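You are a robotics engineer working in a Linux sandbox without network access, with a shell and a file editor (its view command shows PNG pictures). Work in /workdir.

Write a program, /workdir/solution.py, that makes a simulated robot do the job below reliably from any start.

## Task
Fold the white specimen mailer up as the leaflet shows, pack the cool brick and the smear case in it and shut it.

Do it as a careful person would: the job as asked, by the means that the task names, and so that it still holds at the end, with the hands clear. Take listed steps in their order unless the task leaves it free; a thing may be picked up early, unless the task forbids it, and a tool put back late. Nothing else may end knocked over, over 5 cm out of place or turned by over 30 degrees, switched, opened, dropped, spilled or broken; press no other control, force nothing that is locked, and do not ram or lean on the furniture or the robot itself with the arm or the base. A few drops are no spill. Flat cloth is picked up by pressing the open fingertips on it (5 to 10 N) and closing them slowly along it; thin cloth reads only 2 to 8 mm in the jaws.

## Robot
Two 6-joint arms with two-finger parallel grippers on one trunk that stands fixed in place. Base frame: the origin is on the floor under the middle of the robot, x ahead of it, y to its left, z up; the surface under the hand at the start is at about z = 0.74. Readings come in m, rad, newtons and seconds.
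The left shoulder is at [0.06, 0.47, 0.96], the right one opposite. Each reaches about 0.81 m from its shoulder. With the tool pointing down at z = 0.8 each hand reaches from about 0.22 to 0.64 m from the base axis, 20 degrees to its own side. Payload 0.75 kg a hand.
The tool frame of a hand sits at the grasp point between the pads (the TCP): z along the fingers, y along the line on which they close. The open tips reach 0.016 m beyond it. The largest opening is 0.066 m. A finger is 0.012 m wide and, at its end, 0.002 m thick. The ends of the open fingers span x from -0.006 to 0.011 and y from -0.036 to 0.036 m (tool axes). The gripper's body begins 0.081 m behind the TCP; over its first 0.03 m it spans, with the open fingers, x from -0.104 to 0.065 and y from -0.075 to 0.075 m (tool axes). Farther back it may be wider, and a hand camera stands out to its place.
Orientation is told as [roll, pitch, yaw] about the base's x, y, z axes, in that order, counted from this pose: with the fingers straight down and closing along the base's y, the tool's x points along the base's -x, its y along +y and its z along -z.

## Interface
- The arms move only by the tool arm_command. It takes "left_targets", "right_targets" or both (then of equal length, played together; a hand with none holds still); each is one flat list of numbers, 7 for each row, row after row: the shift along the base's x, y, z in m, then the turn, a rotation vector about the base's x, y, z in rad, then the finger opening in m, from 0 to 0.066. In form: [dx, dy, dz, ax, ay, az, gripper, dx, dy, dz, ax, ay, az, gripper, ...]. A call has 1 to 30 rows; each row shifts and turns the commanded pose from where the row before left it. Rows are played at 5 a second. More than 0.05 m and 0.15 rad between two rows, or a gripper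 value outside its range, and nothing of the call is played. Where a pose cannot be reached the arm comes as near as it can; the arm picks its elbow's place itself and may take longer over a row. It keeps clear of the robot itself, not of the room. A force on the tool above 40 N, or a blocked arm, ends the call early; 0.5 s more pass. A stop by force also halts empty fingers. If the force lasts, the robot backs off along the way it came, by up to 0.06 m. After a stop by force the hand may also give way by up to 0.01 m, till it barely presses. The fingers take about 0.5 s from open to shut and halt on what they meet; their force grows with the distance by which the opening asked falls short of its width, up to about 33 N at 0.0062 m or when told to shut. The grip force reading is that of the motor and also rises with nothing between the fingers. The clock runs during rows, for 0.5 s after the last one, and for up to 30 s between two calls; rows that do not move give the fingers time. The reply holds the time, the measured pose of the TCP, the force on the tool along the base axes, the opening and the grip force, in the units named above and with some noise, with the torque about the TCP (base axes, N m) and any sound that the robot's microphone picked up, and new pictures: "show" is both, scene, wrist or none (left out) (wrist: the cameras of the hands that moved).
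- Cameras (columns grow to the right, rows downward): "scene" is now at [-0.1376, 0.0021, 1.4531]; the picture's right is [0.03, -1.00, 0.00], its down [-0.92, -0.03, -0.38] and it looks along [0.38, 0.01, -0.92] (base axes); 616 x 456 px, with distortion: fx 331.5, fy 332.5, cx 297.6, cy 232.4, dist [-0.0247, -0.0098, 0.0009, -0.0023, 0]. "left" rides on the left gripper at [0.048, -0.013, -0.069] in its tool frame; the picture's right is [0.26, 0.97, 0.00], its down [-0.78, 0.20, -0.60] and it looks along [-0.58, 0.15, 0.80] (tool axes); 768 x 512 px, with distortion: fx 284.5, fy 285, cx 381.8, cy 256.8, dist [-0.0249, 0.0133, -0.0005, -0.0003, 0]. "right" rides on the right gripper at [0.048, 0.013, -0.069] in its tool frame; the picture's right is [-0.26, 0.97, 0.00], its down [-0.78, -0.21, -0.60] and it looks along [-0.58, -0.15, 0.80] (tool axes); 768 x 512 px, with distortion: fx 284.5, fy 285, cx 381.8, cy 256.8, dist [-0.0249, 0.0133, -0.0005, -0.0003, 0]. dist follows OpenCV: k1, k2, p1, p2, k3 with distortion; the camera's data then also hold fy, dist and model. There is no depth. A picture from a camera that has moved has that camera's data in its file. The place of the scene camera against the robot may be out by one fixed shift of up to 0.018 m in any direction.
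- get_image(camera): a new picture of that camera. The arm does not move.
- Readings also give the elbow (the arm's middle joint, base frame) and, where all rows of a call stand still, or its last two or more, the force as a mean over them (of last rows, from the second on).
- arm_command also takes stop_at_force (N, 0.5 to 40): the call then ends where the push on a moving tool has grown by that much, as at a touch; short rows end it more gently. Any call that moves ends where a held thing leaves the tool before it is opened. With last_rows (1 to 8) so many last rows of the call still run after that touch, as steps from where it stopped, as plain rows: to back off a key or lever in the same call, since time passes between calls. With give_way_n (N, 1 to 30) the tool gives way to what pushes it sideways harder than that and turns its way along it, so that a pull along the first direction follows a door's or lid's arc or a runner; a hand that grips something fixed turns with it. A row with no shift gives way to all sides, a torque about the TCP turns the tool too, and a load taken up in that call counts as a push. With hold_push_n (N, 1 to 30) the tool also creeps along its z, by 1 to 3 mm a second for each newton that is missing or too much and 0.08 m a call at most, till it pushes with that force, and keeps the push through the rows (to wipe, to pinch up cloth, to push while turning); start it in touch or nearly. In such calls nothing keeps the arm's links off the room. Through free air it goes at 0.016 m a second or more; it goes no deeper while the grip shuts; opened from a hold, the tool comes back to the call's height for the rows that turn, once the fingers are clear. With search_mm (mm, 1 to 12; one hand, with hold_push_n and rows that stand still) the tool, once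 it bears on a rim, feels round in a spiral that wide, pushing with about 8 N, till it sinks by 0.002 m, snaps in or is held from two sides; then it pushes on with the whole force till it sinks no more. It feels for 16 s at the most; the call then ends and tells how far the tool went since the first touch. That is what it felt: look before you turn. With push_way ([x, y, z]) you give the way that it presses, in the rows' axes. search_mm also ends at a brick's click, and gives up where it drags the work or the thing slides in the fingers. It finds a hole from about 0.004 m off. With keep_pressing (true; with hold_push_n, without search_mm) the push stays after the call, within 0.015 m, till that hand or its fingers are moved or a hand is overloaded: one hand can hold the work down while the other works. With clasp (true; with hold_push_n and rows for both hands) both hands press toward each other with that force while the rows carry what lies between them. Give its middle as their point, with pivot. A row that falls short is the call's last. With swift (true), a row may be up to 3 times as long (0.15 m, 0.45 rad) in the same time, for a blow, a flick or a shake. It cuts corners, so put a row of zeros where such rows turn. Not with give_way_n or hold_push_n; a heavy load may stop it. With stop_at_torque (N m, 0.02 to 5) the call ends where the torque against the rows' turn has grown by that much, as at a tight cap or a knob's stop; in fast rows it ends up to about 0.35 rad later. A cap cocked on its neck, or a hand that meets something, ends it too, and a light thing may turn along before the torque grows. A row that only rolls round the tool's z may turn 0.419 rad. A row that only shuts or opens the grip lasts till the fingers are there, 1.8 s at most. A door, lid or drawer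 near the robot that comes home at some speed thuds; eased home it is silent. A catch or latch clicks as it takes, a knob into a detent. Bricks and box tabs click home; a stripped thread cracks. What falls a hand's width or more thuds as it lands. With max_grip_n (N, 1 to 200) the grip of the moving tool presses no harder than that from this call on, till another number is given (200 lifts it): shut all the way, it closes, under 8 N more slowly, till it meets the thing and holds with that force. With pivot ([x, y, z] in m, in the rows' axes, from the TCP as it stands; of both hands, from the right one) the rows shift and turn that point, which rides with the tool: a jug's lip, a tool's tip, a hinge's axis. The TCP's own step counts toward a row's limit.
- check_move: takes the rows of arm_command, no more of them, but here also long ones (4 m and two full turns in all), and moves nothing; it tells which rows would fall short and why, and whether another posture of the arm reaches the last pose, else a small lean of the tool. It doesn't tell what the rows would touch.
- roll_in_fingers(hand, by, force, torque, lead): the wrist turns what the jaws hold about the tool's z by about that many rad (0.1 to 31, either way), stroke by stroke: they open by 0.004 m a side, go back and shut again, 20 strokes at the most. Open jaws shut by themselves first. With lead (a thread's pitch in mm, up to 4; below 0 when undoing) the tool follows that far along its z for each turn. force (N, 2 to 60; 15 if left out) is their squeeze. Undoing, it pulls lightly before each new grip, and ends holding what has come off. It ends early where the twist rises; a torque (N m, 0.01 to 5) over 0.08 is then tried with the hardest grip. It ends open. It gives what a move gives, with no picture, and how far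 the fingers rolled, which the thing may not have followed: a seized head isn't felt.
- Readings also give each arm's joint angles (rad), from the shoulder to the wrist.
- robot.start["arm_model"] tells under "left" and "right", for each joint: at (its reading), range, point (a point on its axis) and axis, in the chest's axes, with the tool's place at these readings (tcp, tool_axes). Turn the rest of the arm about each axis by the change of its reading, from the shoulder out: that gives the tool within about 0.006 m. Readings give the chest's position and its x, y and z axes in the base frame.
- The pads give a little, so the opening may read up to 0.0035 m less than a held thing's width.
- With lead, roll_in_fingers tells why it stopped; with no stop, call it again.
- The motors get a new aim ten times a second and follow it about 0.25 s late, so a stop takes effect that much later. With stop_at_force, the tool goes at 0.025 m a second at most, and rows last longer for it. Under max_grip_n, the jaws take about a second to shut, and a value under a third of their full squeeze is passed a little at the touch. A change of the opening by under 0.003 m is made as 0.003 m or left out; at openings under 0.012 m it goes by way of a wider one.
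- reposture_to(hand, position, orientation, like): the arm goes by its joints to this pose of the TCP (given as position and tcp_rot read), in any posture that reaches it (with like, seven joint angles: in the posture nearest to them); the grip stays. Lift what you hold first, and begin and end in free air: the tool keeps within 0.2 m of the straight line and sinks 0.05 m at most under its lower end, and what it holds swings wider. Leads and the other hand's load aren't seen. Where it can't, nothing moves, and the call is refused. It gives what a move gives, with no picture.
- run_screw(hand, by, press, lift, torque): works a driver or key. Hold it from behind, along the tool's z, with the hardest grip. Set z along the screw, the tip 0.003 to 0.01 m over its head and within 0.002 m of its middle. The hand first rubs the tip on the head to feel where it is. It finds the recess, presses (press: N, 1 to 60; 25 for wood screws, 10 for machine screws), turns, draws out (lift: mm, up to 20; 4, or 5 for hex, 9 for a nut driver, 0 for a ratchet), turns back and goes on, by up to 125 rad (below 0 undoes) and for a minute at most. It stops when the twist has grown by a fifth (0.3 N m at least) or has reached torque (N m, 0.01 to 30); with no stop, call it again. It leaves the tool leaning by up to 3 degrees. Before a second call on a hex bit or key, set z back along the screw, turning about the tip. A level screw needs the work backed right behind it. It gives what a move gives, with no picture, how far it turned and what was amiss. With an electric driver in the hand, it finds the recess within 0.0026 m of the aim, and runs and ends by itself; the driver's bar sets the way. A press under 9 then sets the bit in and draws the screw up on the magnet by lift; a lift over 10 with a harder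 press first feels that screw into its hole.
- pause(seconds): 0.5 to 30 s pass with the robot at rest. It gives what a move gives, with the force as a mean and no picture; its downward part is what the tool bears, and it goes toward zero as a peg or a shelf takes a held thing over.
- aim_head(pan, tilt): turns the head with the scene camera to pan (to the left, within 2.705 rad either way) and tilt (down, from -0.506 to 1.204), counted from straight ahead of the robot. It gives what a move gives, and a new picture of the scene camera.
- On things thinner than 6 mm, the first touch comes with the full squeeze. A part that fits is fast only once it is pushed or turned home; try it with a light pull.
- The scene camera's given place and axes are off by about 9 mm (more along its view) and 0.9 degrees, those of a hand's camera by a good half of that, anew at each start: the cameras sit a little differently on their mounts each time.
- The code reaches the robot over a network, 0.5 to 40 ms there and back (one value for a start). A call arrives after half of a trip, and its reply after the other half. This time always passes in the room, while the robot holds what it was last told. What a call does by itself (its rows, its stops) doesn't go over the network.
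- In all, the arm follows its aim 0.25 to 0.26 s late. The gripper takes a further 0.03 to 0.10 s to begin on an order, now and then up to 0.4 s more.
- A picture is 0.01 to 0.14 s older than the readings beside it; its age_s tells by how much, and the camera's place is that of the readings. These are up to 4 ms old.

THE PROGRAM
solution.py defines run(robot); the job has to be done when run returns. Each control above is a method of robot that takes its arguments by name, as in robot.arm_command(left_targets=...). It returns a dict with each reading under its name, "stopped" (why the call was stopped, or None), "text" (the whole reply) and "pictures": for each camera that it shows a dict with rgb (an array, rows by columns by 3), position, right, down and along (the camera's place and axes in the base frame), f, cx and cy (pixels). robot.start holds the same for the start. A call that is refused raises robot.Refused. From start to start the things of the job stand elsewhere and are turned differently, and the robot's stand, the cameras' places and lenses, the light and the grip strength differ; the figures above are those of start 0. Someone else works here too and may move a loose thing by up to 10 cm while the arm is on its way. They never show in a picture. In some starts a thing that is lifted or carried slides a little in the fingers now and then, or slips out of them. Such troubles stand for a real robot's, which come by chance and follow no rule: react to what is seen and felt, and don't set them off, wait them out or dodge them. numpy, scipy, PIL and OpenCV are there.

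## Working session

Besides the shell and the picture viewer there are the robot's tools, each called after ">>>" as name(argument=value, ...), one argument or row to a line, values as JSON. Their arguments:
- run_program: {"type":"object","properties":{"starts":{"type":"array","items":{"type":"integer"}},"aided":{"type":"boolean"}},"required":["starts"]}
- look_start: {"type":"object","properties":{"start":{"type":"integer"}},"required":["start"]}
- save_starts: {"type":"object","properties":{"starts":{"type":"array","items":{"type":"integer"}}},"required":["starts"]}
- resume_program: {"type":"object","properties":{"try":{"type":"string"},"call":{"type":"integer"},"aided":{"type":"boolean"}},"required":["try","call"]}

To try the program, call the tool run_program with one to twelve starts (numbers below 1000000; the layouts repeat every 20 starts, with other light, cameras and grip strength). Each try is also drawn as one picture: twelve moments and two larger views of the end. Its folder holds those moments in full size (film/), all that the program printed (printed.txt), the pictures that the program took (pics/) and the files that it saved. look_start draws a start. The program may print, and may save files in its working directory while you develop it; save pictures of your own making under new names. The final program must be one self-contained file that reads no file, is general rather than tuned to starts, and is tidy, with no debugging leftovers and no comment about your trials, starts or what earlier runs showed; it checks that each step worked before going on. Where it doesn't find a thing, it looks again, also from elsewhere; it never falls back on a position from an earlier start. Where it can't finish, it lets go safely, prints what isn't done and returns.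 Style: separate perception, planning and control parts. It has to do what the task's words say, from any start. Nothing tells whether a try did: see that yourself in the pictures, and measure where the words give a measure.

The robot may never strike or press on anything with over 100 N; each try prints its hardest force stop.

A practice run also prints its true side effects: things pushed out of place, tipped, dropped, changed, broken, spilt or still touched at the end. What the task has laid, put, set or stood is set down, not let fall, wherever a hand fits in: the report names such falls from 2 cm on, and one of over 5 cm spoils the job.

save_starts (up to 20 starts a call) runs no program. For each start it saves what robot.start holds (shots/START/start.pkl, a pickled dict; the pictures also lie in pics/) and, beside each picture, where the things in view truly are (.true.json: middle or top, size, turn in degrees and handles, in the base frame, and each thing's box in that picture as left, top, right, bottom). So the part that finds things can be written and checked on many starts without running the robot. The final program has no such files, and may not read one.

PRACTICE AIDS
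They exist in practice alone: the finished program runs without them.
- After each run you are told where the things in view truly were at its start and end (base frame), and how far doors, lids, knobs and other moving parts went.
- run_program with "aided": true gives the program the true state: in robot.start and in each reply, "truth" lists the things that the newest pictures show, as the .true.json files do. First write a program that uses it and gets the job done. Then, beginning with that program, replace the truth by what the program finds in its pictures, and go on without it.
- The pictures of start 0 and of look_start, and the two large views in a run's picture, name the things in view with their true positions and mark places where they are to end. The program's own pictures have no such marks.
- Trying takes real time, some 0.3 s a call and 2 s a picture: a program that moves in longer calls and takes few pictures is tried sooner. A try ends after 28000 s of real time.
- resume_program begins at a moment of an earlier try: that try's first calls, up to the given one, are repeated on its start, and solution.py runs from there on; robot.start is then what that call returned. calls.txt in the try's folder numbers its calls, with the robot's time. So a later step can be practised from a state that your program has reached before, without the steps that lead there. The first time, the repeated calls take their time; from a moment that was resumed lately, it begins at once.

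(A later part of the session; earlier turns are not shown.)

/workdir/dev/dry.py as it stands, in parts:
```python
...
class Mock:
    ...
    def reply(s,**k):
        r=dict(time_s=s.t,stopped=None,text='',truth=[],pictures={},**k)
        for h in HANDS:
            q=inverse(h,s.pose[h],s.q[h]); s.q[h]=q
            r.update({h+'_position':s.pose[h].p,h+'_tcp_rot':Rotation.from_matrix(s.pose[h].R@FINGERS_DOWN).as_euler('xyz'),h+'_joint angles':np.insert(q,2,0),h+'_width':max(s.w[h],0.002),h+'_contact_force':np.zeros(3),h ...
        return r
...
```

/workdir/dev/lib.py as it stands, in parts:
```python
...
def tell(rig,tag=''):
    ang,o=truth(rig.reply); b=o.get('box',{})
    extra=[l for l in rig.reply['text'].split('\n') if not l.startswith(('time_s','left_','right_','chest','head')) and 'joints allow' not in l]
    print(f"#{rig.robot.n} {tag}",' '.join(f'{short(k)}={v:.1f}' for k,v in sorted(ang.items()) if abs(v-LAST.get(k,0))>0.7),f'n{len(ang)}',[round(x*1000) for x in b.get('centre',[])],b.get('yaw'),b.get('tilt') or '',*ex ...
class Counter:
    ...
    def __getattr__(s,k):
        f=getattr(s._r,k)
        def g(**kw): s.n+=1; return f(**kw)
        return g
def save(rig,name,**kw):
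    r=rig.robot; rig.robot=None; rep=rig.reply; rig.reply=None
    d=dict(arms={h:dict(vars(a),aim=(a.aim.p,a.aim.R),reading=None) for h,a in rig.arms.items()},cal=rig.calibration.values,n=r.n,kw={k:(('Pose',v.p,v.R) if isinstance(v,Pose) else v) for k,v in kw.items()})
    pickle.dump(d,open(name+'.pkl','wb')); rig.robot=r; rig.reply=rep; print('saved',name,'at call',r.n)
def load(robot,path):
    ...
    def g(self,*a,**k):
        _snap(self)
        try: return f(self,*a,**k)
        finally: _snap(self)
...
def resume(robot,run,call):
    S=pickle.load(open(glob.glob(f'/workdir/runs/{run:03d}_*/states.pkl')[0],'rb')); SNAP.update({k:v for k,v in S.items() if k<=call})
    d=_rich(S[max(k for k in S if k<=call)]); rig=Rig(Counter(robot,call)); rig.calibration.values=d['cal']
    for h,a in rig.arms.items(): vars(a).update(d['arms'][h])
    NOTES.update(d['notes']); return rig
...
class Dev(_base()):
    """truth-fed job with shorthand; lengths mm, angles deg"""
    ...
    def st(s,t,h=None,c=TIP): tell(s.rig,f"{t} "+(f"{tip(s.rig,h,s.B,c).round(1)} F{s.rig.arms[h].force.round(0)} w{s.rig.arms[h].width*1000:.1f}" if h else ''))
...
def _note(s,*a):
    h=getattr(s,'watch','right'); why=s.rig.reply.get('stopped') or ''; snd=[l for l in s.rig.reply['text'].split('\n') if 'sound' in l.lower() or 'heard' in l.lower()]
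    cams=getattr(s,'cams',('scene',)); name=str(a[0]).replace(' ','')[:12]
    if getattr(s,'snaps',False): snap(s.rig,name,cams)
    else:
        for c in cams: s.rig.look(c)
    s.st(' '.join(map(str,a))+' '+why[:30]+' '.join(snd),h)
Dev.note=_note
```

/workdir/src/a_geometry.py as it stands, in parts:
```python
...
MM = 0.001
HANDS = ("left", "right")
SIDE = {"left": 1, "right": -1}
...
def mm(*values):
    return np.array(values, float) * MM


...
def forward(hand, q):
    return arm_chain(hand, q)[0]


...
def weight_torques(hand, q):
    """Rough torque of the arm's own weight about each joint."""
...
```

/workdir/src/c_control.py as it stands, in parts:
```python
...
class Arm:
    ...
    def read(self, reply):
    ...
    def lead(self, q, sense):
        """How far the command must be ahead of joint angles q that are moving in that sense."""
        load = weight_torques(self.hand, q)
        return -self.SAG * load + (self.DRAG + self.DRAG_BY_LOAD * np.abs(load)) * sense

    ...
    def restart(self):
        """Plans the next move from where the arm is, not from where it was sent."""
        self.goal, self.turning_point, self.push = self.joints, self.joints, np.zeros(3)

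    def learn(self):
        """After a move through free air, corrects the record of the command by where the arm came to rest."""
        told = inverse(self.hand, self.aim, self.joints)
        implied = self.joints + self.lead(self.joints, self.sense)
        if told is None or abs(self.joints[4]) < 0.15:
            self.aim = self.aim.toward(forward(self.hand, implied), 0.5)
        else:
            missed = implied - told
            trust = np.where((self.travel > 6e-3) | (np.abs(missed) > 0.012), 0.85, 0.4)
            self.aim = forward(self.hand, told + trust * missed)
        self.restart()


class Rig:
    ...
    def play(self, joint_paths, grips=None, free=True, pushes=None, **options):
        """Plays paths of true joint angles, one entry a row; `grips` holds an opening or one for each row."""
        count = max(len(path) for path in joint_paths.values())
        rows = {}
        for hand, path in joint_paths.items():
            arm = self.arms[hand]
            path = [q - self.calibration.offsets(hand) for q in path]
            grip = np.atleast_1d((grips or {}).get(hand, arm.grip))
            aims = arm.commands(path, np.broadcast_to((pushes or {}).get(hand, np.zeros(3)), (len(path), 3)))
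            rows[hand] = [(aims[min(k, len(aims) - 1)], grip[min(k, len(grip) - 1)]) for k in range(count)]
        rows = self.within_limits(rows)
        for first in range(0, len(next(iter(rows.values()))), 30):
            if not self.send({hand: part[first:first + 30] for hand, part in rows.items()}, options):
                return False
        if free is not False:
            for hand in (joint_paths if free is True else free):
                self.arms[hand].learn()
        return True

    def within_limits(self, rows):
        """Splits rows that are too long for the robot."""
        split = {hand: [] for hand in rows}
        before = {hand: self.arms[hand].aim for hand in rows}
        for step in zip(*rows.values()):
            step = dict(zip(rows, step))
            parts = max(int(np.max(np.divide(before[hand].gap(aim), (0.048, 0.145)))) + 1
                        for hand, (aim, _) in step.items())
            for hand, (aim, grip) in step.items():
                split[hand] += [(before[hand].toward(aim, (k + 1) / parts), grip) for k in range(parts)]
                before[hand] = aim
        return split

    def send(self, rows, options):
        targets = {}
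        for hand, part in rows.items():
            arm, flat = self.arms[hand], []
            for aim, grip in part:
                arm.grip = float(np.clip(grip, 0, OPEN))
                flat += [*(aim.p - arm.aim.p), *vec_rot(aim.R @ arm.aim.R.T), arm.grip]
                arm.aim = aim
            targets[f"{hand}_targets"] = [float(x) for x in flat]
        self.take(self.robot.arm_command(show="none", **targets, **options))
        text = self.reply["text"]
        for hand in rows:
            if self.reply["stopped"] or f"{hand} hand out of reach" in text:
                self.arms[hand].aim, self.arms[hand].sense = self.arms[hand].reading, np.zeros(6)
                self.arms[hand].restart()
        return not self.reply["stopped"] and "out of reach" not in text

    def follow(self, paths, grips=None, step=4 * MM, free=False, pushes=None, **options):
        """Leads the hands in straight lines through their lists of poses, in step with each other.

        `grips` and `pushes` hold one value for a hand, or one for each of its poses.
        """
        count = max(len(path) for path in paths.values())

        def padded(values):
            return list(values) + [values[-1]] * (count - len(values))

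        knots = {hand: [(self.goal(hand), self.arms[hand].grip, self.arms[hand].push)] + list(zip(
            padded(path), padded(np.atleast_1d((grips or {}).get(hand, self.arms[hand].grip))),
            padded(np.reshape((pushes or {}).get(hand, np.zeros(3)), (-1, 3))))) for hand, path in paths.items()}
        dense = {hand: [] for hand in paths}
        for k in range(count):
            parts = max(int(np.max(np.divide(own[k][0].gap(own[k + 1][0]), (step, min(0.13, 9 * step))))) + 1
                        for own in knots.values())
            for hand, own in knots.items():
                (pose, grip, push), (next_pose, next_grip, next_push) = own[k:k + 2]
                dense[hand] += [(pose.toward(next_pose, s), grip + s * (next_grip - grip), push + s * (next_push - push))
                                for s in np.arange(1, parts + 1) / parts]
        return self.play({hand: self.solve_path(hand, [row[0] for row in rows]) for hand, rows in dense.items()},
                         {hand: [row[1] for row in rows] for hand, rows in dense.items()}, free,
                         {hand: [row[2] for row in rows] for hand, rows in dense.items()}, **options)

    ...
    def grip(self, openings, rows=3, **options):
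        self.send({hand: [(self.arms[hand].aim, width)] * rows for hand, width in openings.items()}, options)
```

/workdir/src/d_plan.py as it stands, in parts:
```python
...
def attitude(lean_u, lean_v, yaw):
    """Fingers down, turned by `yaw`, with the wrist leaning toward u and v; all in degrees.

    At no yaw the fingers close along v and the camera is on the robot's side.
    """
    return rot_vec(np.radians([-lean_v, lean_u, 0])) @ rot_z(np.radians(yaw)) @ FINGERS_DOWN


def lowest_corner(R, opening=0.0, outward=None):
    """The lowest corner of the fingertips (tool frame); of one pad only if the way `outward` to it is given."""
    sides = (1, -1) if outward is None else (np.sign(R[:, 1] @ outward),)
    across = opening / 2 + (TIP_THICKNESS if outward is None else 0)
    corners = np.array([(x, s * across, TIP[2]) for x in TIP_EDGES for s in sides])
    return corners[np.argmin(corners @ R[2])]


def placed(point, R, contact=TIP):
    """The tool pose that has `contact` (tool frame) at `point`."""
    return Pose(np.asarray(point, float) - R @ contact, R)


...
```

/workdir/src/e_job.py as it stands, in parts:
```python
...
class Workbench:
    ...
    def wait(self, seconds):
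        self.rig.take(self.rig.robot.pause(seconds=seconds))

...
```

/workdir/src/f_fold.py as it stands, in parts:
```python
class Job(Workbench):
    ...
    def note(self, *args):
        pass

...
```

```bash
cd /workdir && cat src/b_perception.py dev/clear.py dev/sheet.py; tail -32 runs/059_start12/calls.txt; ls runs/059_start12 runs/059_start12/film | head -60
```

```text
# ======================================================================================
# Perception
# ======================================================================================

class View:
    """One picture with its lens, and the pose of its camera as read and as now believed."""

    def __init__(self, camera, picture, joints=None, tool=None):
        self.camera, self.joints = camera, joints
        self.focal = np.array([picture["f"], picture.get("fy", picture["f"])], float)
        self.centre = np.array([picture["cx"], picture["cy"]], float)
        self.dist = np.array(picture.get("dist", np.zeros(5)), float)
        axes = np.array([picture["right"], picture["down"], picture["along"]], float).T
        self.read = Pose(picture["position"], Rotation.from_matrix(axes).as_matrix())
        self.mount = None if tool is None else tool.inverse() @ self.read
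        self.pose = self.read
        self.raw = np.asarray(picture["rgb"])

    @property
    def rgb(self):
        return cv2.GaussianBlur(self.raw.astype(np.float32), (0, 0), 0.7)

    def project(self, points, pose=None):
        pose = pose or self.pose
        local = (points - pose.p) @ pose.R
        depth = np.maximum(local[..., 2], 1e-3)
        x, y = local[..., 0] / depth, local[..., 1] / depth
        k1, k2, p1, p2, k3 = self.dist
        r2 = np.minimum(x * x + y * y, 3.0)
        radial = 1 + r2 * (k1 + r2 * (k2 + r2 * k3))
        bent = np.stack([x * radial + 2 * p1 * x * y + p2 * (r2 + 2 * x * x),
                         y * radial + p1 * (r2 + 2 * y * y) + 2 * p2 * x * y], -1)
        return bent * self.focal + self.centre

    def rays(self, pixels):
        lens = np.array([[self.focal[0], 0, self.centre[0]], [0, self.focal[1], self.centre[1]], [0, 0, 1]])
        flat = cv2.undistortPoints(np.asarray(pixels, float).reshape(-1, 1, 2), lens, self.dist)[:, 0]
        return np.c_[flat, np.ones(len(flat))] @ self.pose.R.T

    def on_level(self, pixels, z):
        rays = self.rays(pixels)
        return self.pose.p + rays * ((z - self.pose.p[2]) / rays[:, 2])[:, None]

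    def top_view(self, frame, us, vs, height):
        """The picture as laid on a plane of `frame`; rows run along u, columns along v."""
        u, v = np.meshgrid(us, vs, indexing="ij")
        return sample(self.rgb, self.project(frame @ np.stack([u, v, np.full_like(u, height)], -1)))


def sample(image, pixels):
    grid = np.clip(pixels, -50, 5000).astype(np.float32)
    return cv2.remap(image, grid[..., 0], grid[..., 1], cv2.INTER_LINEAR, borderMode=cv2.BORDER_CONSTANT)


def warmth(rgb):
    """Red against blue: about 0 on card, clearly negative on the table, whatever the shade."""
    return np.log((rgb[..., 0] + 6) / (rgb[..., 2] + 6))


def card_or_table(rgb):
    """+1 where a top view shows card, -1 where it shows the table, 0 elsewhere."""
    grey, warm = rgb.mean(-1), warmth(rgb)
    lit = grey > 0.42 * np.percentile(grey, 97)
    if lit.sum() < 50:
        return np.zeros(grey.shape, np.float32)
    cold, white = np.percentile(warm[lit], 15), np.median(warm[rgb[..., 0] >= np.percentile(rgb[..., 0], 96)])
    split = (cold + white) / 2
    return (lit * np.where(warm > split, 1.0 * (warm < white + 0.2), -1.0)).astype(np.float32)


def match_blank(view, frame, reach, turns, scales=(1.0,)):
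    """Best match of the flat blank's shape near `frame`: (score, shift u, shift v, turn, scale)."""
    cell, half = 4 * MM, 0.32
    grid = np.arange(-half - reach, half + reach, cell)
    seen = card_or_table(view.top_view(frame, grid, grid, CARD))
    size = int(2 * half / cell)
    best = (-np.inf,)
    for scale in scales:
        for turn in turns:
            shape = np.zeros((size, size), np.uint8)
            for panel in PANELS.values():
                corners = (panel.outline @ rot_z(turn)[:2, :2].T * scale + half) / cell
                cv2.fillPoly(shape, [np.round(corners[:, ::-1] * 16).astype(np.int32)], 1, shift=4)
            template = 2 * shape.astype(np.float32) - cv2.dilate(shape, np.ones((11, 11), np.uint8))
            _, top, _, (column, row) = cv2.minMaxLoc(cv2.matchTemplate(seen, template, cv2.TM_CCORR))
            score = top / np.abs(template).sum() * scale
            if score > best[0]:
                best = (score, row * cell - reach, column * cell - reach, turn, scale)
    return best


def rim_samples(step=4 * MM):
    """Points along the free rim of each panel in the flat blank, with the outward direction."""
    samples = {}
    for name, panel in PANELS.items():
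        found = []
        for a, b in zip(panel.outline, np.roll(panel.outline, -1, 0)):
            length = np.linalg.norm(b - a)
            if length < 9 * MM:
                continue
            count = max(1, int((length - 3 * MM) / step))
            along = (b - a) / length
            for distance in 1.5 * MM + (np.arange(count) + 0.5) / count * (length - 3 * MM):
                found.append(np.r_[a + distance * along, along[1], -along[0]])
        samples[name] = np.array(found).reshape(-1, 4)
    return samples


def flat_rim():
    """The flat blank's outer rim: points on its upper face, and outward directions."""
    rim = np.vstack(list(rim_samples().values()))
    covered = np.zeros(len(rim), bool)
    for panel in PANELS.values():
        covered |= inside_polygon(panel.outline, rim[:, :2] + 6 * MM * rim[:, 2:])
    rim = rim[~covered]
    return np.c_[rim[:, :2], np.full(len(rim), CARD)], np.c_[rim[:, 2:], np.zeros(len(rim))]


FLAT_RIM, FLAT_OUTWARD = flat_rim()


def image_normals(view, points, along, outward, pose=None):
    """Pixels of edge points and the edge's outward unit normal in the picture."""
    pixels = view.project(points, pose)
    tangent = view.project(points + MM * along, pose) - pixels
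    normals = tangent[:, ::-1] * (1, -1) / (np.linalg.norm(tangent, axis=1, keepdims=True) + 1e-9)
    sense = np.sign(((view.project(points + MM * outward, pose) - pixels) * normals).sum(1))
    return pixels, normals * sense[:, None]


def strongest_step(strength, allowed, offsets, radius):
    """For each row of a profile, the offset of its best allowed peak, and that peak's height."""
    rows = np.arange(len(strength))
    peaks = np.zeros(strength.shape, bool)
    peaks[:, 1:-1] = (strength[:, 1:-1] >= strength[:, :-2]) & (strength[:, 1:-1] >= strength[:, 2:])
    score = strength * (peaks & allowed) * np.exp(-0.5 * (offsets / radius) ** 2)
    k = np.clip(score.argmax(1), 1, len(offsets) - 2)
    a, b, c = strength[rows, k - 1], strength[rows, k], strength[rows, k + 1]
    fine = np.clip(0.5 * (a - c) / np.minimum(a - 2 * b + c, -1e-3), -1, 1)
    return offsets[k] + fine * (offsets[1] - offsets[0]), b * (score[rows, k] > 0)


def card_edges(rgb, pixels, normals, radius):
    """Finds the step from card to table along each normal: the pixels, and which were found."""
    offsets = np.arange(-radius - 5, radius + 5.01, 0.5)
    profile = sample(rgb, pixels[:, None] + offsets[None, :, None] * normals[:, None])
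    inner, outer = profile[:, 4:-16], profile[:, 20:]
    strength = profile[:, 9:-11, 0] - profile[:, 11:-9, 0]
    allowed = ((warmth(inner) - warmth(outer) > 0.2) & (inner[..., 0] > 1.25 * outer[..., 0])
               & (outer[..., 2] > 0.42 * inner[..., 2]))
    offset, height = strongest_step(strength, allowed, offsets[10:-10], radius)
    return pixels + offset[:, None] * normals, height > 5


class Sighting:
    """The flat blank's rim as found in one view, and the camera's pose against the blank."""

    def __init__(self, view, blank):
        self.view = view
        _, du, dv, turn, scale = match_blank(view, blank, 0.12, np.radians(np.arange(-9, 9.1, 3)), (0.93, 1.0, 1.07))
        relative = (blank @ table_pose(du, dv, turn, 0)).inverse() @ view.pose
        self.camera = Pose(relative.p / scale, relative.R)
        rgb, along = view.rgb, np.cross((0, 0, 1), FLAT_OUTWARD)
        for radius in (20, 12, 8, 5, 3, 3):
            pixels, normals = image_normals(view, FLAT_RIM, along, FLAT_OUTWARD, self.camera)
            found, ok = card_edges(rgb, pixels, normals, radius)
            self.points, self.pixels, self.normals = FLAT_RIM[ok], found[ok], normals[ok]
            fit = least_squares(
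                lambda x: np.r_[self.misfit(self.camera @ nudge(x)), radius * x[:3], 10 * radius * x[3:]],
                np.zeros(6), loss="cauchy", f_scale=max(0.4, radius / 6), x_scale=0.01, max_nfev=15)
            self.camera = self.camera @ nudge(fit.x)
        misfit = self.misfit(self.camera)
        close = np.abs(misfit) < 0.7
        self.good = close.sum() > max(90, 0.75 * len(misfit))
        slopes = np.array([(self.misfit(self.camera @ nudge(1e-5 * e)) - misfit)[close] / 1e-5 for e in np.eye(6)])
        doubt = np.linalg.inv(slopes @ slopes.T / 0.7 ** 2 + np.eye(6)) + np.diag([0.0012] * 3 + [0.0003] * 3) ** 2
        self.weights = np.linalg.cholesky(np.linalg.inv(doubt)).T

    def misfit(self, camera):
        return ((self.view.project(self.points, camera) - self.pixels) * self.normals).sum(1)

    def disagreement(self, camera):
        """How far another camera pose is from the sighted one, in units of what is to be expected."""
        change = self.camera.inverse() @ camera
        return self.weights @ np.r_[cv2.Rodrigues(change.R)[0][:, 0], change.p]


class Calibration:
    """What the readings miss: each arm's joint offsets, and how each camera sits on its mount."""

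    SPREAD = np.r_[[0.03, 0.015, 0.015, 0.06, 0.06, 0.06], [0.007] * 3, [0.004] * 3]

    def __init__(self):
        self.values = {"left": np.zeros(12), "right": np.zeros(12), "scene": np.zeros(6)}

    def offsets(self, hand):
        return self.values[hand][:6]

    def camera_pose(self, view, values=None):
        own = (values or self.values)[view.camera]
        if view.camera == "scene":
            return view.read @ nudge(own)
        return forward(view.camera, view.joints + own[:6]) @ view.mount @ nudge(own[6:])

    def solve(self, sightings, blank):
        """Fits it all to sightings of the blank lying still: the blank's pose, and each sighting's strain."""
        def unpack(x):
            return {"left": x[:12], "right": x[12:24], "scene": x[24:30]}, blank @ table_pose(*x[30:34])

        def strains(x):
            values, pose = unpack(x)
            return np.array([s.disagreement(pose.inverse() @ self.camera_pose(s.view, values)) for s in sightings])

        spread = np.r_[self.SPREAD, self.SPREAD, [0.015] * 3, [0.012] * 3, 0.05, 0.05, 0.1, 0.0005]
        x, trust = np.zeros(len(spread)), np.ones(len(sightings))
        for _ in range(4):
            x = least_squares(lambda y: np.r_[(strains(y) * trust[:, None]).ravel(), y / spread], x,
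                              x_scale=spread, max_nfev=8).x
            strain = np.sqrt((strains(x) ** 2).mean(1))
            trust = 1 / np.sqrt(1 + (strain / 1.5) ** 2)
        self.values, pose = unpack(x)
        return pose, strain
"""Offline clearance checks (mm)."""
from scipy.spatial import ConvexHull
from functools import lru_cache
def _box(x,y,z): return np.array([(a,b,c) for a in x for b in y for c in z],float)
def _part(P):
    h=ConvexHull(P); eq=np.unique(h.equations.round(6),axis=0)
    E={tuple(sorted((s[i],s[(i+1)%3]))) for s in h.simplices for i in range(3)}
    pts=np.vstack([P[a]+np.linspace(0,1,int(np.linalg.norm(P[a]-P[b])/12)+2)[:,None]*(P[b]-P[a]) for a,b in E])
    return eq,P[h.vertices],np.unique(pts.round(1),axis=0)
@lru_cache(None)
def hand_parts(hand,w):
    h=w/2; parts={}
    for s,n in ((1,'f+'),(-1,'f-')):
        P=np.vstack([_box((-2,9),(h,h+2),(16.5,)),_box((-17,17),(h,h+20),(-20,)),_box((-24,25),(h,h+30),(-40,)),_box((-25,25),(h,h+40),(-81,))])*(1,s,1)
        parts[n]=_part(P)
    parts['body']=_part(_box((-35,22),(-75,75),(-81,-120)))
    parts['lump']=_part(np.vstack([_box((-120,-57),(-21,21),(-87,-135)),_box((-30,),(-21,21),(-100,-135))]))
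    c=-13*SIDE[hand]
    parts['cam']=_part(np.vstack([_box((36,65),(c-16,c+16),(-62,-110)),_box((20,),(c-16,c+16),(-81,-110))]))
    parts['wrist']=_part(_box((-38,38),(-38,38),(-120,-235)))
    return parts
def _cloud(panel):
    o=panel.outline*1000; lo,hi=o.min(0),o.max(0)
    g=np.stack(np.meshgrid(np.arange(lo[0]+3,hi[0],9),np.arange(lo[1]+3,hi[1],9)),-1).reshape(-1,2); g=g[inside_polygon(o,g)]
    rim=np.vstack([a+np.linspace(0,1,int(np.linalg.norm(b-a)/4)+2)[:,None]*(b-a) for a,b in zip(o,np.roll(o,-1,0))])
    P=np.vstack([g,rim]); return np.c_[P,np.full(len(P),1.4)]
CLOUD={n:_cloud(p) for n,p in PANELS.items()}
_names=np.concatenate([[n]*len(c) for n,c in CLOUD.items()])
def box_cloud(angles):
    P=panel_poses(angles); return np.vstack([c@P[n].R.T+P[n].p*1000 for n,c in CLOUD.items()])
def _mm(pose): return Pose(pose.p*1000,pose.R)
def gaps(hand,pose,w,cloud,X,touch=(),other=None,yaw=0,floor_ok=True):
    """pose in the box frame; returns {label: gap mm}. touch: panels the fingers may touch."""
    T=_mm(pose); L=T.inverse()@cloud; out={}
    near=np.linalg.norm(L-(0,0,-90),axis=1)<200; L=L[near]; N=_names[near]
    B=table_pose(X*1000,0,np.radians(yaw),740)
    for n,(eq,V,S) in hand_parts(hand,round(w)).items():
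        d=(L@eq[:,:3].T+eq[:,3]).max(1)-1.4
        if n[0]=='f': d=np.where(np.isin(N,touch),99,d)
        if len(d): k=d.argmin(); out[f'{n}/{short(N[k])}']=d[k]
        W=B@(T@S)
        if not(n[0]=='f' and floor_ok): out[f'{n}/table']=W[:,2].min()-740
        out[f'{n}/platform']=np.maximum(W[:,0]-186,W[:,2]-833).min()-15
        if other:
            O=_mm(other[1]).inverse()@T; Q=O@S
            out[f'{n}/hand']=min((Q@e[:,:3].T+e[:,3]).max(1).min() for e,_,_ in hand_parts(OTHER[hand],round(other[2])).values())-10
    q=inverse(hand,table_pose(X,0,np.radians(yaw))@pose)
    if q is None: out['reach']=-50
    else:
        wr=(table_pose(X,0,np.radians(yaw))@pose)@np.array([0,0,-0.2])
        out['reach']=(0.585-np.linalg.norm(wr-shoulder(hand)))*1000+10; out['joints']=(joint_margin(q)-0.15)*100+10; out['sing']=(q[4]-0.25)*100+10
    return out
def worst(g,k=3): return ' '.join(f'{n}={v:.0f}' for n,v in sorted(g.items(),key=lambda e:e[1])[:k])
def draw(items,angles,name='/tmp/a.png',scale=1.3):
    """items: list of (hand,pose,w). Three views."""
    ims=[]; P=panel_poses(angles)
    for ax in (lambda p:(-p[:,1],-p[:,0]+60),lambda p:(p[:,0]-40,-p[:,2]+130),lambda p:(-p[:,1],-p[:,2]+130)):
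        im=np.full((int(440*scale),int(480*scale),3),255,np.uint8)
        def px(p): a,b=ax(p); return np.int32(np.c_[a+240,b+220]*scale)
        for n,pn in PANELS.items(): cv2.polylines(im,[px(1000*(P[n]@np.c_[pn.outline,np.full(len(pn.outline),CARD/2)]))],True,(0,0,0),1)
        for hand,pose,w in items:
            for n,(eq,V,S) in hand_parts(hand,round(w)).items(): cv2.polylines(im,[cv2.convexHull(px(_mm(pose)@V))],True,(200,0,0) if hand=='left' else (0,0,200),1)
        ims.append(im)
    cv2.imwrite(name,np.hstack(ims))
def along(knots,n=4):
    K=np.array(knots,float); return np.vstack([K[:1]]+[np.linspace(a,b,n+1)[1:] for a,b in zip(K,K[1:])])
import sys,glob,cv2,numpy as np,os
run=sys.argv[1] if len(sys.argv)>1 and sys.argv[1]!='-' else sorted(glob.glob('/workdir/runs/*'),key=os.path.getmtime)[-1]
fs=sorted(glob.glob(run+'/v_*.jpg'),key=lambda f:int(os.path.basename(f).split('_')[1]))
if len(sys.argv)>2: a,b=map(int,sys.argv[2].split(':')); fs=fs[a:b]
ims=[]
for f in fs:
    im=cv2.imread(f); cv2.putText(im,os.path.basename(f)[2:-4],(5,30),0,1,(0,255,255),2); ims.append(im)
W=max(i.shape[1] for i in ims); ims=[cv2.copyMakeBorder(i,0,0,0,W-i.shape[1],0) for i in ims]
best=max(range(1,7),key=lambda c:min(1700/(c*W),1300/(512*-(-len(ims)//c))))
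while len(ims)%best: ims.append(ims[0]*0)
S=np.vstack([np.hstack(ims[i:i+best]) for i in range(0,len(ims),best)]); k=min(1,1700/S.shape[1],1300/S.shape[0])
cv2.imwrite('/tmp/a.png',cv2.resize(S,None,fx=k,fy=k,interpolation=cv2.INTER_AREA)); print(run,len(fs))
252 566.1 s get_image
253 567.5 s arm_command
254 569.6 s arm_command
255 569.6 s get_image
256 571.4 s arm_command
257 575.6 s arm_command
258 575.6 s get_image
259 575.6 s get_image
260 580.4 s arm_command
261 580.5 s get_image
262 587.2 s arm_command
263 588.5 s arm_command
264 589.9 s arm_command
265 591.4 s arm_command
266 591.5 s get_image
267 592.2 s arm_command
268 595.7 s pause
269 595.8 s get_image
270 596.5 s arm_command
271 600.0 s pause
272 600.1 s get_image
273 600.8 s arm_command
274 604.4 s pause
275 604.4 s get_image
276 606.1 s arm_command
277 606.2 s get_image
278 616.7 s pause
279 616.8 s get_image
280 623.4 s arm_command
281 624.5 s arm_command
282 624.6 s get_image
283 629.9 s arm_command
runs/059_start12:
calls.txt
film
film.png
log.pkl
pics
printed.txt
solution.py
states.pkl
v_261_look.jpg
v_266_5.jpg
v_269_10.jpg
v_272_16.jpg
v_275_24.jpg
v_277_off.jpg
v_279_later.jpg
v_282_look.jpg

runs/059_start12/film:
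00_557s.png
01_557s.png
02_576s.png
03_576s.png
04_576s.png
05_576s.png
06_606s.png
07_606s.png
08_606s.png
09_606s.png
10_630s.png
11_630s.png
```

```bash
cd /workdir && ls shots/12 shots/12/pics && cat shots/12/pics/000_scene.true.json | head -c 7000; cat runs/058_start12/printed.txt | head -40
```

```text
shots/12:
pics
start.pkl

shots/12/pics:
000_left.json
000_left.png
000_left.true.json
000_right.json
000_right.png
000_right.true.json
000_scene.json
000_scene.png
000_scene.true.json
{"time_s": 0.0, "things": [{"name": "white specimen mailer", "centre": [0.336, 0.004, 0.741], "size": [0.196, 0.113, 0.003], "yaw": -88.0, "tilt": 0, "foot_top_z": [0.74, 0.743], "box": [316, 279, 389, 329]}, {"name": "cool brick", "centre": [0.305, 0.377, 0.748], "size": [0.1, 0.052, 0.016], "yaw": -115.0, "tilt": 0, "foot_top_z": [0.74, 0.756], "box": [212, 265, 246, 297]}, {"name": "white specimen mailer inside", "top": [0.34, 0.004, 0.743], "size": [0.152, 0.086], "yaw": -88.0}, {"name": "smear case", "centre": [0.434, -0.285, 0.748], "size": [0.084, 0.04, 0.016], "yaw": 118.0, "tilt": 0, "foot_top_z": [0.74, 0.756], "box": [442, 284, 477, 305]}, {"name": "white specimen mailer left inner wall", "centre": [0.328, 0.195, 0.741], "handles": [[0.327, 0.216, 0.741]], "moves": "turns", "axis": [1.0, 0.04, 0.0], "pivot": [0.329, 0.167, 0.741], "now": 0.0, "shut_open": [90.0, 0.0], "box": [275, 273, 302, 307]}, {"name": "white specimen mailer left wall top", "centre": [0.329, 0.164, 0.741], "moves": "turns", "axis": [1.0, 0.04, 0.0], "pivot": [0.329, 0.16, 0.741], "now": 0.0, "shut_open": [90.0, 0.0], "box": [294, 276, 304, 307]}, {"name": "white specimen mailer left outer wall", "centre": [0.331, 0.131, 0.741], "moves": "turns", "axis": [1.0, 0.04, 0.0], "pivot": [0.332, 0.102, 0.741],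 "now": -0.0, "shut_open": [90.0, 0.0], "box": [296, 275, 323, 313]}, {"name": "white specimen mailer left back ear", "centre": [0.415, 0.127, 0.741], "handles": [[0.41, 0.146, 0.741]], "moves": "turns", "axis": [1.0, 0.04, 0.0], "pivot": [0.418, 0.102, 0.741], "now": 0.0, "shut_open": [90.0, 0.0], "box": [308, 264, 328, 279]}, {"name": "white specimen mailer left front ear", "centre": [0.247, 0.12, 0.741], "handles": [[0.25, 0.14, 0.741]], "moves": "turns", "axis": [1.0, 0.04, 0.0], "pivot": [0.246, 0.095, 0.741], "now": -0.0, "shut_open": [90.0, 0.0], "box": [296, 310, 317, 332]}, {"name": "white specimen mailer left lid wing", "centre": [0.502, 0.119, 0.741], "handles": [[0.513, 0.139, 0.741]], "moves": "turns", "axis": [1.0, 0.04, 0.0], "pivot": [0.5, 0.098, 0.741], "now": 0.0, "shut_open": [90.0, 0.0], "box": [318, 240, 334, 264]}, {"name": "white specimen mailer right front ear", "centre": [0.257, -0.119, 0.741], "handles": [[0.261, -0.139, 0.741]], "moves": "turns", "axis": [-1.0, -0.04, 0.0], "pivot": [0.254, -0.094, 0.741], "now": -0.0, "shut_open": [90.0, 0.0], "box": [386, 329, 408, 350]}, {"name": "white specimen mailer back wall", "centre": [0.421, 0.007, 0.741], "moves": "turns", "axis": [0.04, -1.0, 0.0], "pivot": [0.392, 0.006, 0.741], "now": -0.0, "shut_open": [90.0, 0.0], "box": [325, 263, 389, 292]}, {"name": "white specimen mailer right outer wall", "centre": [0.341, -0.123, 0.741], "moves": "turns", "axis": [-1.0, -0.04, 0.0], "pivot": [0.34, -0.094, 0.741], "now": -0.0, "shut_open": [90.0, 0.0], "box": [388, 291, 411, 333]}, {"name": "white specimen mailer front wall", "centre": [0.251, 0.0, 0.741], "moves": "turns", "axis": [-0.04, 1.0, 0.0], "pivot": [0.279, 0.002, 0.741], "now": 0.0, "shut_open": [90.0, 0.0], "box": [313, 313, 387, 350]}, {"name":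 "white specimen mailer right wall top", "centre": [0.342, -0.156, 0.741], "moves": "turns", "axis": [-1.0, -0.04, 0.0], "pivot": [0.342, -0.152, 0.741], "now": 0.0, "shut_open": [90.0, 0.0], "box": [410, 296, 414, 332]}, {"name": "white specimen mailer right inner wall", "centre": [0.344, -0.188, 0.741], "handles": [[0.345, -0.208, 0.741]], "moves": "turns", "axis": [-1.0, -0.04, 0.0], "pivot": [0.343, -0.159, 0.741], "now": 0.0, "shut_open": [90.0, 0.0], "box": [412, 296, 437, 336]}]}#244 (57, 6, 104)  [ -7.3 -77.2   8.3] F[0. 2. 3.] w47.6 back=87.6 front=87.0 LBE=90.9 LFE=90.0 RBE=89.9 RFE=89.6 RI=38.8 RO=90.0 RT=98.7 RW=5.6 n12 [400, 10, 741] -87.0 
0.9
#246 (68, 6, 102) stopped in row 2 (right hand): [ -6.1 -83.7   5.4] F[-1.  1. -2.] w32.8 RI=57.6 RO=88.8 RT=98.0 n12 [401, 11, 742] -87.0  stopped in row 2 (right hand): the held thing left the tool; the commanded pose is now the measured one
2.5
#248 (76, 6, 101) stopped in row 2 (right hand): [ -3.6 -87.8  12. ] F[-0.  0.  1.] w26.5 LO=0.9 RI=77.3 RT=85.1 n12 [402, 10, 743] -86.0 1 stopped in row 2 (right hand): the held thing left the tool; the commanded pose is now the measured one
1.6
#250 (84, 6, 100) stopped in row 3 (right hand): [ -4.8 -88.6  11.5] F[-0.  1. -0.] w16.0 RI=109.0 RO=89.8 RT=69.6 n12 [401, 17, 741] -86.0  stopped in row 3 (right hand): the held thing left the tool; the commanded pose is now the measured one
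0.2
joint angles: [0.951, 0.716, 0.0, 1.543, -0.379, 0.71, 1.133]
right_elbow: [0.1999, -0.273, 1.147]
right joints allow a turn about the tool's z of: [1.92, -4.189]
chest position: [-0.0001, 0.0001, 0.9599]
chest axes: [[1.0, 0.0, 0.0], [0.0, 1.0, 0.0], [0.0, 0.0, 1.0]]
head pan, tilt: [-0.002, 0.949]
#252 shut  [ -5.5 -88.8  11.3] F[-1. -2.  0.] w8.2 RT=70.8 n12 [402, 17, 742] -86.0 
#255 open  [ -0.6 -82.2 112.3] F[-0. -0. -3.] w30.0 RT=69.6 n12 [402, 17, 741] -86.0 
```

```bash
cd /workdir && python3 - <<'E'
import re
p='src/c_control.py'; s=open(p).read()
old=s[s.index("        rows = self.within_limits(rows)\n        for first"):s.index("        if free is not False:")]
new='''        if not self.run_rows(rows, options):
            return False
'''
s=s.replace(old,new)
old=s[s.index("    def within_limits"):s.index("    def within_limits")]
s=s.replace("    def within_limits(self, rows):",'''    def run_rows(self, rows, options):
        """Sends rows of (aim, opening). Card that slips between the jaws stops a call; the rest is then sent again."""
        slips = 0
        while len(next(iter(rows.values()))):
            rows = self.within_limits(rows)
            resting = {hand: (arm.aim, arm.grip) for hand, arm in self.arms.items() if hand not in rows}
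            played = 30
            if not self.send({hand: part[:30] for hand, part in rows.items()}, options):
                slip = re.search(r"row (\\d+).*held thing left", self.reply["stopped"] or "")
                if slip is None or slips > 12:
                    for arm in self.arms.values():
                        arm.restart()
                    return False
                played, slips = int(slip.group(1)) - 1, slips + 1
                count = len(next(iter(rows.values())))
                rows = {**rows, **{hand: [row] * count for hand, row in resting.items()}}
            rows = {hand: part[played:] for hand, part in rows.items()}
        return True

    def within_limits(self, rows):''')
old=s[s.index("        text = self.reply[\"text\"]\n        for hand in rows:"):s.index("    def follow(")]
new='''        short = [hand for hand in rows if f"{hand} hand out of reach" in self.reply["text"]]
        for hand in HANDS if self.reply["stopped"] else short:
            self.arms[hand].halt()
        return not self.reply["stopped"] and not short

'''
s=s.replace(old,new)
s=s.replace('''    def learn(self):''','''    def halt(self):
        """After a stop the command is the pose then measured, under which the arm has since sagged."""
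        load = weight_torques(self.hand, self.joints)
        sagged = np.maximum(self.SAG * np.abs(load) - 0.5 * (self.DRAG + self.DRAG_BY_LOAD * np.abs(load)), 0)
        self.aim = forward(self.hand, self.joints - np.sign(load) * sagged)

    def learn(self):''')
s=s.replace("self.send({hand: [(self.arms[hand].aim, width)] * rows for hand, width in openings.items()}, options)","return self.run_rows({hand: [(self.arms[hand].aim, width)] * rows for hand, width in openings.items()}, options)")
open(p,'w').write(s)
p='src/a_geometry.py'; s=open(p).read()
s=s.replace("from functools import lru_cache","import re\nfrom functools import lru_cache"); open(p,'w').write(s)
p='dev/lib.py'; s=open(p).read()
s=s.replace("        def g(**kw): s.n+=1; return f(**kw)","""        def g(**kw):
            s.n+=1; r=f(**kw)
            ex=[l for l in r.get('text','').split('\\n') if l.strip() and not l.startswith(('time_s','left_','right_','chest','head')) and 'joints allow' not in l and 'picture' not in l]
            if ex: print(f'  <{s.n} {k}>',*[l.replace('; the commanded pose is now the measured one','')[:150] for l in ex])
            return r""")
s=s.replace("b.get('tilt') or '',*extra)","b.get('tilt') or '')")
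s=s.replace("s.st(' '.join(map(str,a))+' '+why[:30]+' '.join(snd),h)","s.st(' '.join(map(str,a)),h)")
open(p,'w').write(s)
E
cat runs/058_start12/solution.py; cat > solution.py <<'E'
exec(open('/workdir/dev/lib.py').read())
def run(robot):
    rig=resume(robot,57,242); d=Dev(rig)
    hand='right'; s=SIDE[hand]; d.watch=hand; inward=np.array([0,-s,0.]); R=attitude(-18,0,0)
    def S(v,z,outer):
        w=(outer-v)*MM
        return placed(mm(-12,s*v,z),R,lowest_corner(R,w,inward)),w
    for part in (((55,24,104),(55,14,104),(57,6,104)),((68,6,102),),((76,6,101),),((80,6,100),),((84,6,100),),((88,6,100),)):
        P,W=zip(*[S(*k) for k in part]); d.lead(hand,P,3,openings=W); d.note(part[-1])
    rig.grip({hand:0.0}); d.wait(2); d.note('shut'); print(list(rig.reply))
    rig.grip({hand:0.03}); d.note('open')
E
python3 dev/dry.py
```

```text
exec(open('/workdir/dev/lib.py').read())
def run(robot):
    rig=resume(robot,57,242); d=Dev(rig)
    hand='right'; s=SIDE[hand]; other=OTHER[hand]; d.watch=hand; d.snaps=True; d.cams=(hand,)
    inward=np.array([0,-s,0.]); R=attitude(-18,0,0)
    def S(v,z,outer=101.5):
        w=(outer-v)*MM; return placed(M(-12,s*v,z),R,lowest_corner(R,w,inward)),w
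    for part in (((55,24,104),(55,14,104),(57,6,104)),((68,6,102),),((76,6,101),),((84,6,100),)):
        P,W=zip(*[S(*k) for k in part]); d.lead(hand,P,3,openings=W); d.note(part[-1]); print(rig.reply['right_grip_force'])
    rig.grip({hand:0.0}); print(rig.reply['text'][-300:]); d.note('shut')
    rig.grip({hand:0.03}); d.slide(hand,M(0,0,90)); d.note('open')
  ! ['run:9'] right body/RI=-12
  ! ['run:9'] right body/RI=-12
  ! ['run:9'] right body/RI=-12
  ! ['run:9'] right body/RI=-12
  ! ['run:9'] right body/RI=-12
  ! ['run:9'] right body/RI=-12
['time_s', 'stopped', 'text', 'truth', 'pictures', 'left_position', 'left_tcp_rot', 'left_joint angles', 'left_width', 'left_contact_force', 'left_torque', 'left_grip_force', 'right_position', 'right_tcp_rot', 'right_joint angles', 'right_width', 'right_contact_force', 'right_torque', 'right_grip_force']
dry ok 8 calls 0.1 s
```

>>> resume_program(
  try="057_start12",
  call=242,
  aided=true,
)

```text
start 12: the program ran to its end; ended at 572 s after 18 calls; force stops 0; side effects: post box is still touched; picture: runs/060_start12/film.png
truly, at the start (base frame, m): white specimen mailer middle [0.336, 0.004, 0.741], turned -88.0 degrees; cool brick middle [0.305, 0.377, 0.748], turned -115.0 degrees; white specimen mailer inside top [0.34, 0.004, 0.743], turned -88.0 degrees; smear case middle [0.434, -0.285, 0.748], turned 118.0 degrees; white specimen mailer left inner wall middle [0.328, 0.195, 0.741], turned to 0.0 degrees (shut 90.0, open 0.0); white specimen mailer left wall top middle [0.329, 0.164, 0.741], turned to 0.0 degrees (shut 90.0, open 0.0); white specimen mailer left outer wall middle [0.331, 0.131, 0.741], turned to -0.0 degrees (shut 90.0, open 0.0); white specimen mailer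 left back ear middle [0.415, 0.127, 0.741], turned to 0.0 degrees (shut 90.0, open 0.0); white specimen mailer left front ear middle [0.247, 0.12, 0.741], turned to -0.0 degrees (shut 90.0, open 0.0); white specimen mailer left lid wing middle [0.502, 0.119, 0.741], turned to 0.0 degrees (shut 90.0, open 0.0); white specimen mailer right front ear middle [0.257, -0.119, 0.741], turned to -0.0 degrees (shut 90.0, open 0.0); white specimen mailer back wall middle [0.421, 0.007, 0.741], turned to -0.0 degrees (shut 90.0, open 0.0); white specimen mailer right outer wall middle [0.341, -0.123, 0.741], turned to -0.0 degrees (shut 90.0, open 0.0); white specimen mailer front wall middle [0.251, 0.0, 0.741], turned to 0.0 degrees (shut 90.0, open 0.0); white specimen mailer right wall top middle [0.342, -0.156, 0.741], turned to 0.0 degrees (shut 90.0, open 0.0); white specimen mailer right inner wall middle [0.344, -0.188, 0.741], turned to 0.0 degrees (shut 90.0, open 0.0)
truly, at the end (base frame, m): white specimen mailer middle [0.401, 0.012, 0.741], turned -86.0 degrees; cool brick middle [0.305, 0.377, 0.748], turned -115.0 degrees; white specimen mailer inside top [0.405, 0.012, 0.743], turned -86.0 degrees; smear case middle [0.363, -0.47, 0.748], turned -180.0 degrees; white specimen mailer right outer wall middle [0.408, -0.086, 0.771], turned to 89.8 degrees (shut 90.0, open 0.0); white specimen mailer right inner wall middle [0.407, -0.079, 0.773], turned to 109.1 degrees (shut 90.0, open 0.0); white specimen mailer right front ear middle [0.374, -0.085, 0.77], turned to 89.5 degrees (shut 90.0, open 0.0); white specimen mailer right wall top middle [0.407, -0.083, 0.801], turned to 69.4 degrees (shut 90.0, open 0.0); white specimen mailer left front ear middle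 [0.362, 0.104, 0.77], turned to 89.9 degrees (shut 90.0, open 0.0); white specimen mailer front wall middle [0.343, 0.008, 0.77], turned to 86.9 degrees (shut 90.0, open 0.0); white specimen mailer left back ear middle [0.428, 0.108, 0.77], turned to 90.9 degrees (shut 90.0, open 0.0); white specimen mailer back wall middle [0.459, 0.016, 0.771], turned to 86.9 degrees (shut 90.0, open 0.0); white specimen mailer left outer wall middle [0.392, 0.139, 0.742], turned to 0.1 degrees (shut 90.0, open 0.0); white specimen mailer left wall top middle [0.39, 0.171, 0.742], turned to 0.2 degrees (shut 90.0, open 0.0); white specimen mailer right lid wing middle [0.491, -0.09, 0.85], turned to 5.6 degrees (shut 90.0, open 0.0); white specimen mailer lid middle [0.485, 0.018, 0.849], turned to -23.6 degrees (shut 90.0, open 0.0)
truly, parts that move: white specimen mailer left inner wall turns from 90 (shut) to 0 (open) degrees: 0 at the start, 0 to 0 on the way, 0 at the end; white specimen mailer left wall top turns from 90 (shut) to 0 (open) degrees: 0 at the start, 0 to 0.2 on the way, 0.2 at the end; white specimen mailer left outer wall turns from 90 (shut) to 0 (open) degrees: -0 at the start, -0 to 0.1 on the way, 0.1 at the end; white specimen mailer left back ear turns from 90 (shut) to 0 (open) degrees: 0 at the start, 0 to 90.9 on the way, 90.9 at the end; white specimen mailer left front ear turns from 90 (shut) to 0 (open) degrees: -0 at the start, -0 to 90 on the way, 89.9 at the end; white specimen mailer left lid wing turns from 90 (shut) to 0 (open) degrees: 0 at the start, 0 to 0 on the way, 0 at the end; white specimen mailer right front ear turns from 90 (shut) to 0 (open) degrees: -0 at the start, -0 to 90.2 on the way, 89.5 at the end; white specimen mailer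 back wall turns from 90 (shut) to 0 (open) degrees: -0 at the start, -0 to 87.6 on the way, 86.9 at the end
  <244 get_image> taken
#244 (57, 6, 104) [ -7.4 -77.1   8.3] F[0. 1. 2.] w47.6 back=87.6 front=87.0 LBE=90.9 LFE=90.0 lid=-23.0 RFE=89.6 RI=38.8 RO=90.0 RT=98.7 RW=5.6 n12 [400, 10, 741] -87.0 
  <246 get_image> taken
#246 (68, 6, 102) [ -6.1 -83.5   5.2] F[ 3.  7. -4.] w33.5 RI=56.6 RO=88.8 RT=97.9 n12 [400, 11, 741] -87.0 
  <247 arm_command> stopped in row 2 (right hand): the held thing left the tool
  <249 get_image> taken
#249 (76, 6, 101) [ -6.5 -87.2   7. ] F[ 3.  4. -0.] w25.4 RI=83.1 RT=80.8 n12 [400, 11, 741] -87.0 
  <251 get_image> taken
#251 (80, 6, 100) [ -5.8 -89.    8.8] F[ 4.  6. -3.] w21.5 RI=90.5 RT=77.5 n12 [401, 11, 741] -86.0 
  <253 get_image> taken
#253 (84, 6, 100) [ -4.9 -93.    9.1] F[ 4.  5. -3.] w16.0 RI=109.0 RO=89.8 RT=69.5 n12 [401, 12, 741] -86.0 
  <255 get_image> taken
#255 (88, 6, 100) [ -5.2 -93.9   9.8] F[ 3.  5. -4.] w12.1  n12 [401, 12, 741] -86.0 
  <258 get_image> taken
#258 shut [ -5.4 -94.2   9.7] F[2. 4. 0.] w8.2 RI=109.9 RT=70.3 n12 [401, 12, 741] -86.0 
['stopped', 'text', 'time_s', 'left_position', 'left_tcp_rot', 'left_contact_force', 'left_mean force', 'left_torque', 'left_width', 'left_grip_force', 'left_joint angles', 'left_elbow', 'right_position', 'right_tcp_rot', 'right_contact_force', 'right_mean force', 'right_torque', 'right_width', 'right_grip_force', 'right_joint angles', 'right_elbow', 'chest position', 'chest axes', 'head pan, tilt', 'truth', 'pictures']
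  <260 get_image> taken
#260 open [ -5.1 -94.2   9.9] F[-0.  0. -0.] w30.0 RI=109.1 RT=69.5 n12 [401, 12, 741] -86.0
```

```bash
cd /workdir && sed -i "s/and 'picture' not in l\]/and 'picture' not in l and l!='taken']/" dev/lib.py && ls runs/059_start12/pics runs/006_start12/pics | head -80; python3 - <<'E'
import cv2
im=cv2.imread('/workdir/runs/059_start12/v_282_look.jpg'); print(im.shape); cv2.imwrite('/tmp/a.png',cv2.resize(im,None,fx=2,fy=2,interpolation=cv2.INTER_CUBIC))
E
```

```text
runs/006_start12/pics:
000_left.json
000_left.png
000_right.json
000_right.png
000_scene.json
000_scene.png
002_scene.json
002_scene.png
003_scene.json
003_scene.png
007_left.json
007_left.png
010_left.json
010_left.png
014_left.json
014_left.png
018_left.json
018_left.png
021_left.json
021_left.png
025_left.json
025_left.png
028_left.json
028_left.png
033_right.json
033_right.png
037_right.json
037_right.png
040_right.json
040_right.png
044_right.json
044_right.png
047_right.json
047_right.png
051_right.json
051_right.png
054_right.json
054_right.png
057_scene.json
057_scene.png

runs/059_start12/pics:
311_right.json
311_right.png
314_scene.json
314_scene.png
315_right.json
315_right.png
317_right.json
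317_right.png
322_right.json
322_right.png
325_right.json
325_right.png
328_right.json
328_right.png
331_right.json
331_right.png
334_right.json
334_right.png
336_right.json
336_right.png
339_right.json
339_right.png
(512, 768, 3)
```

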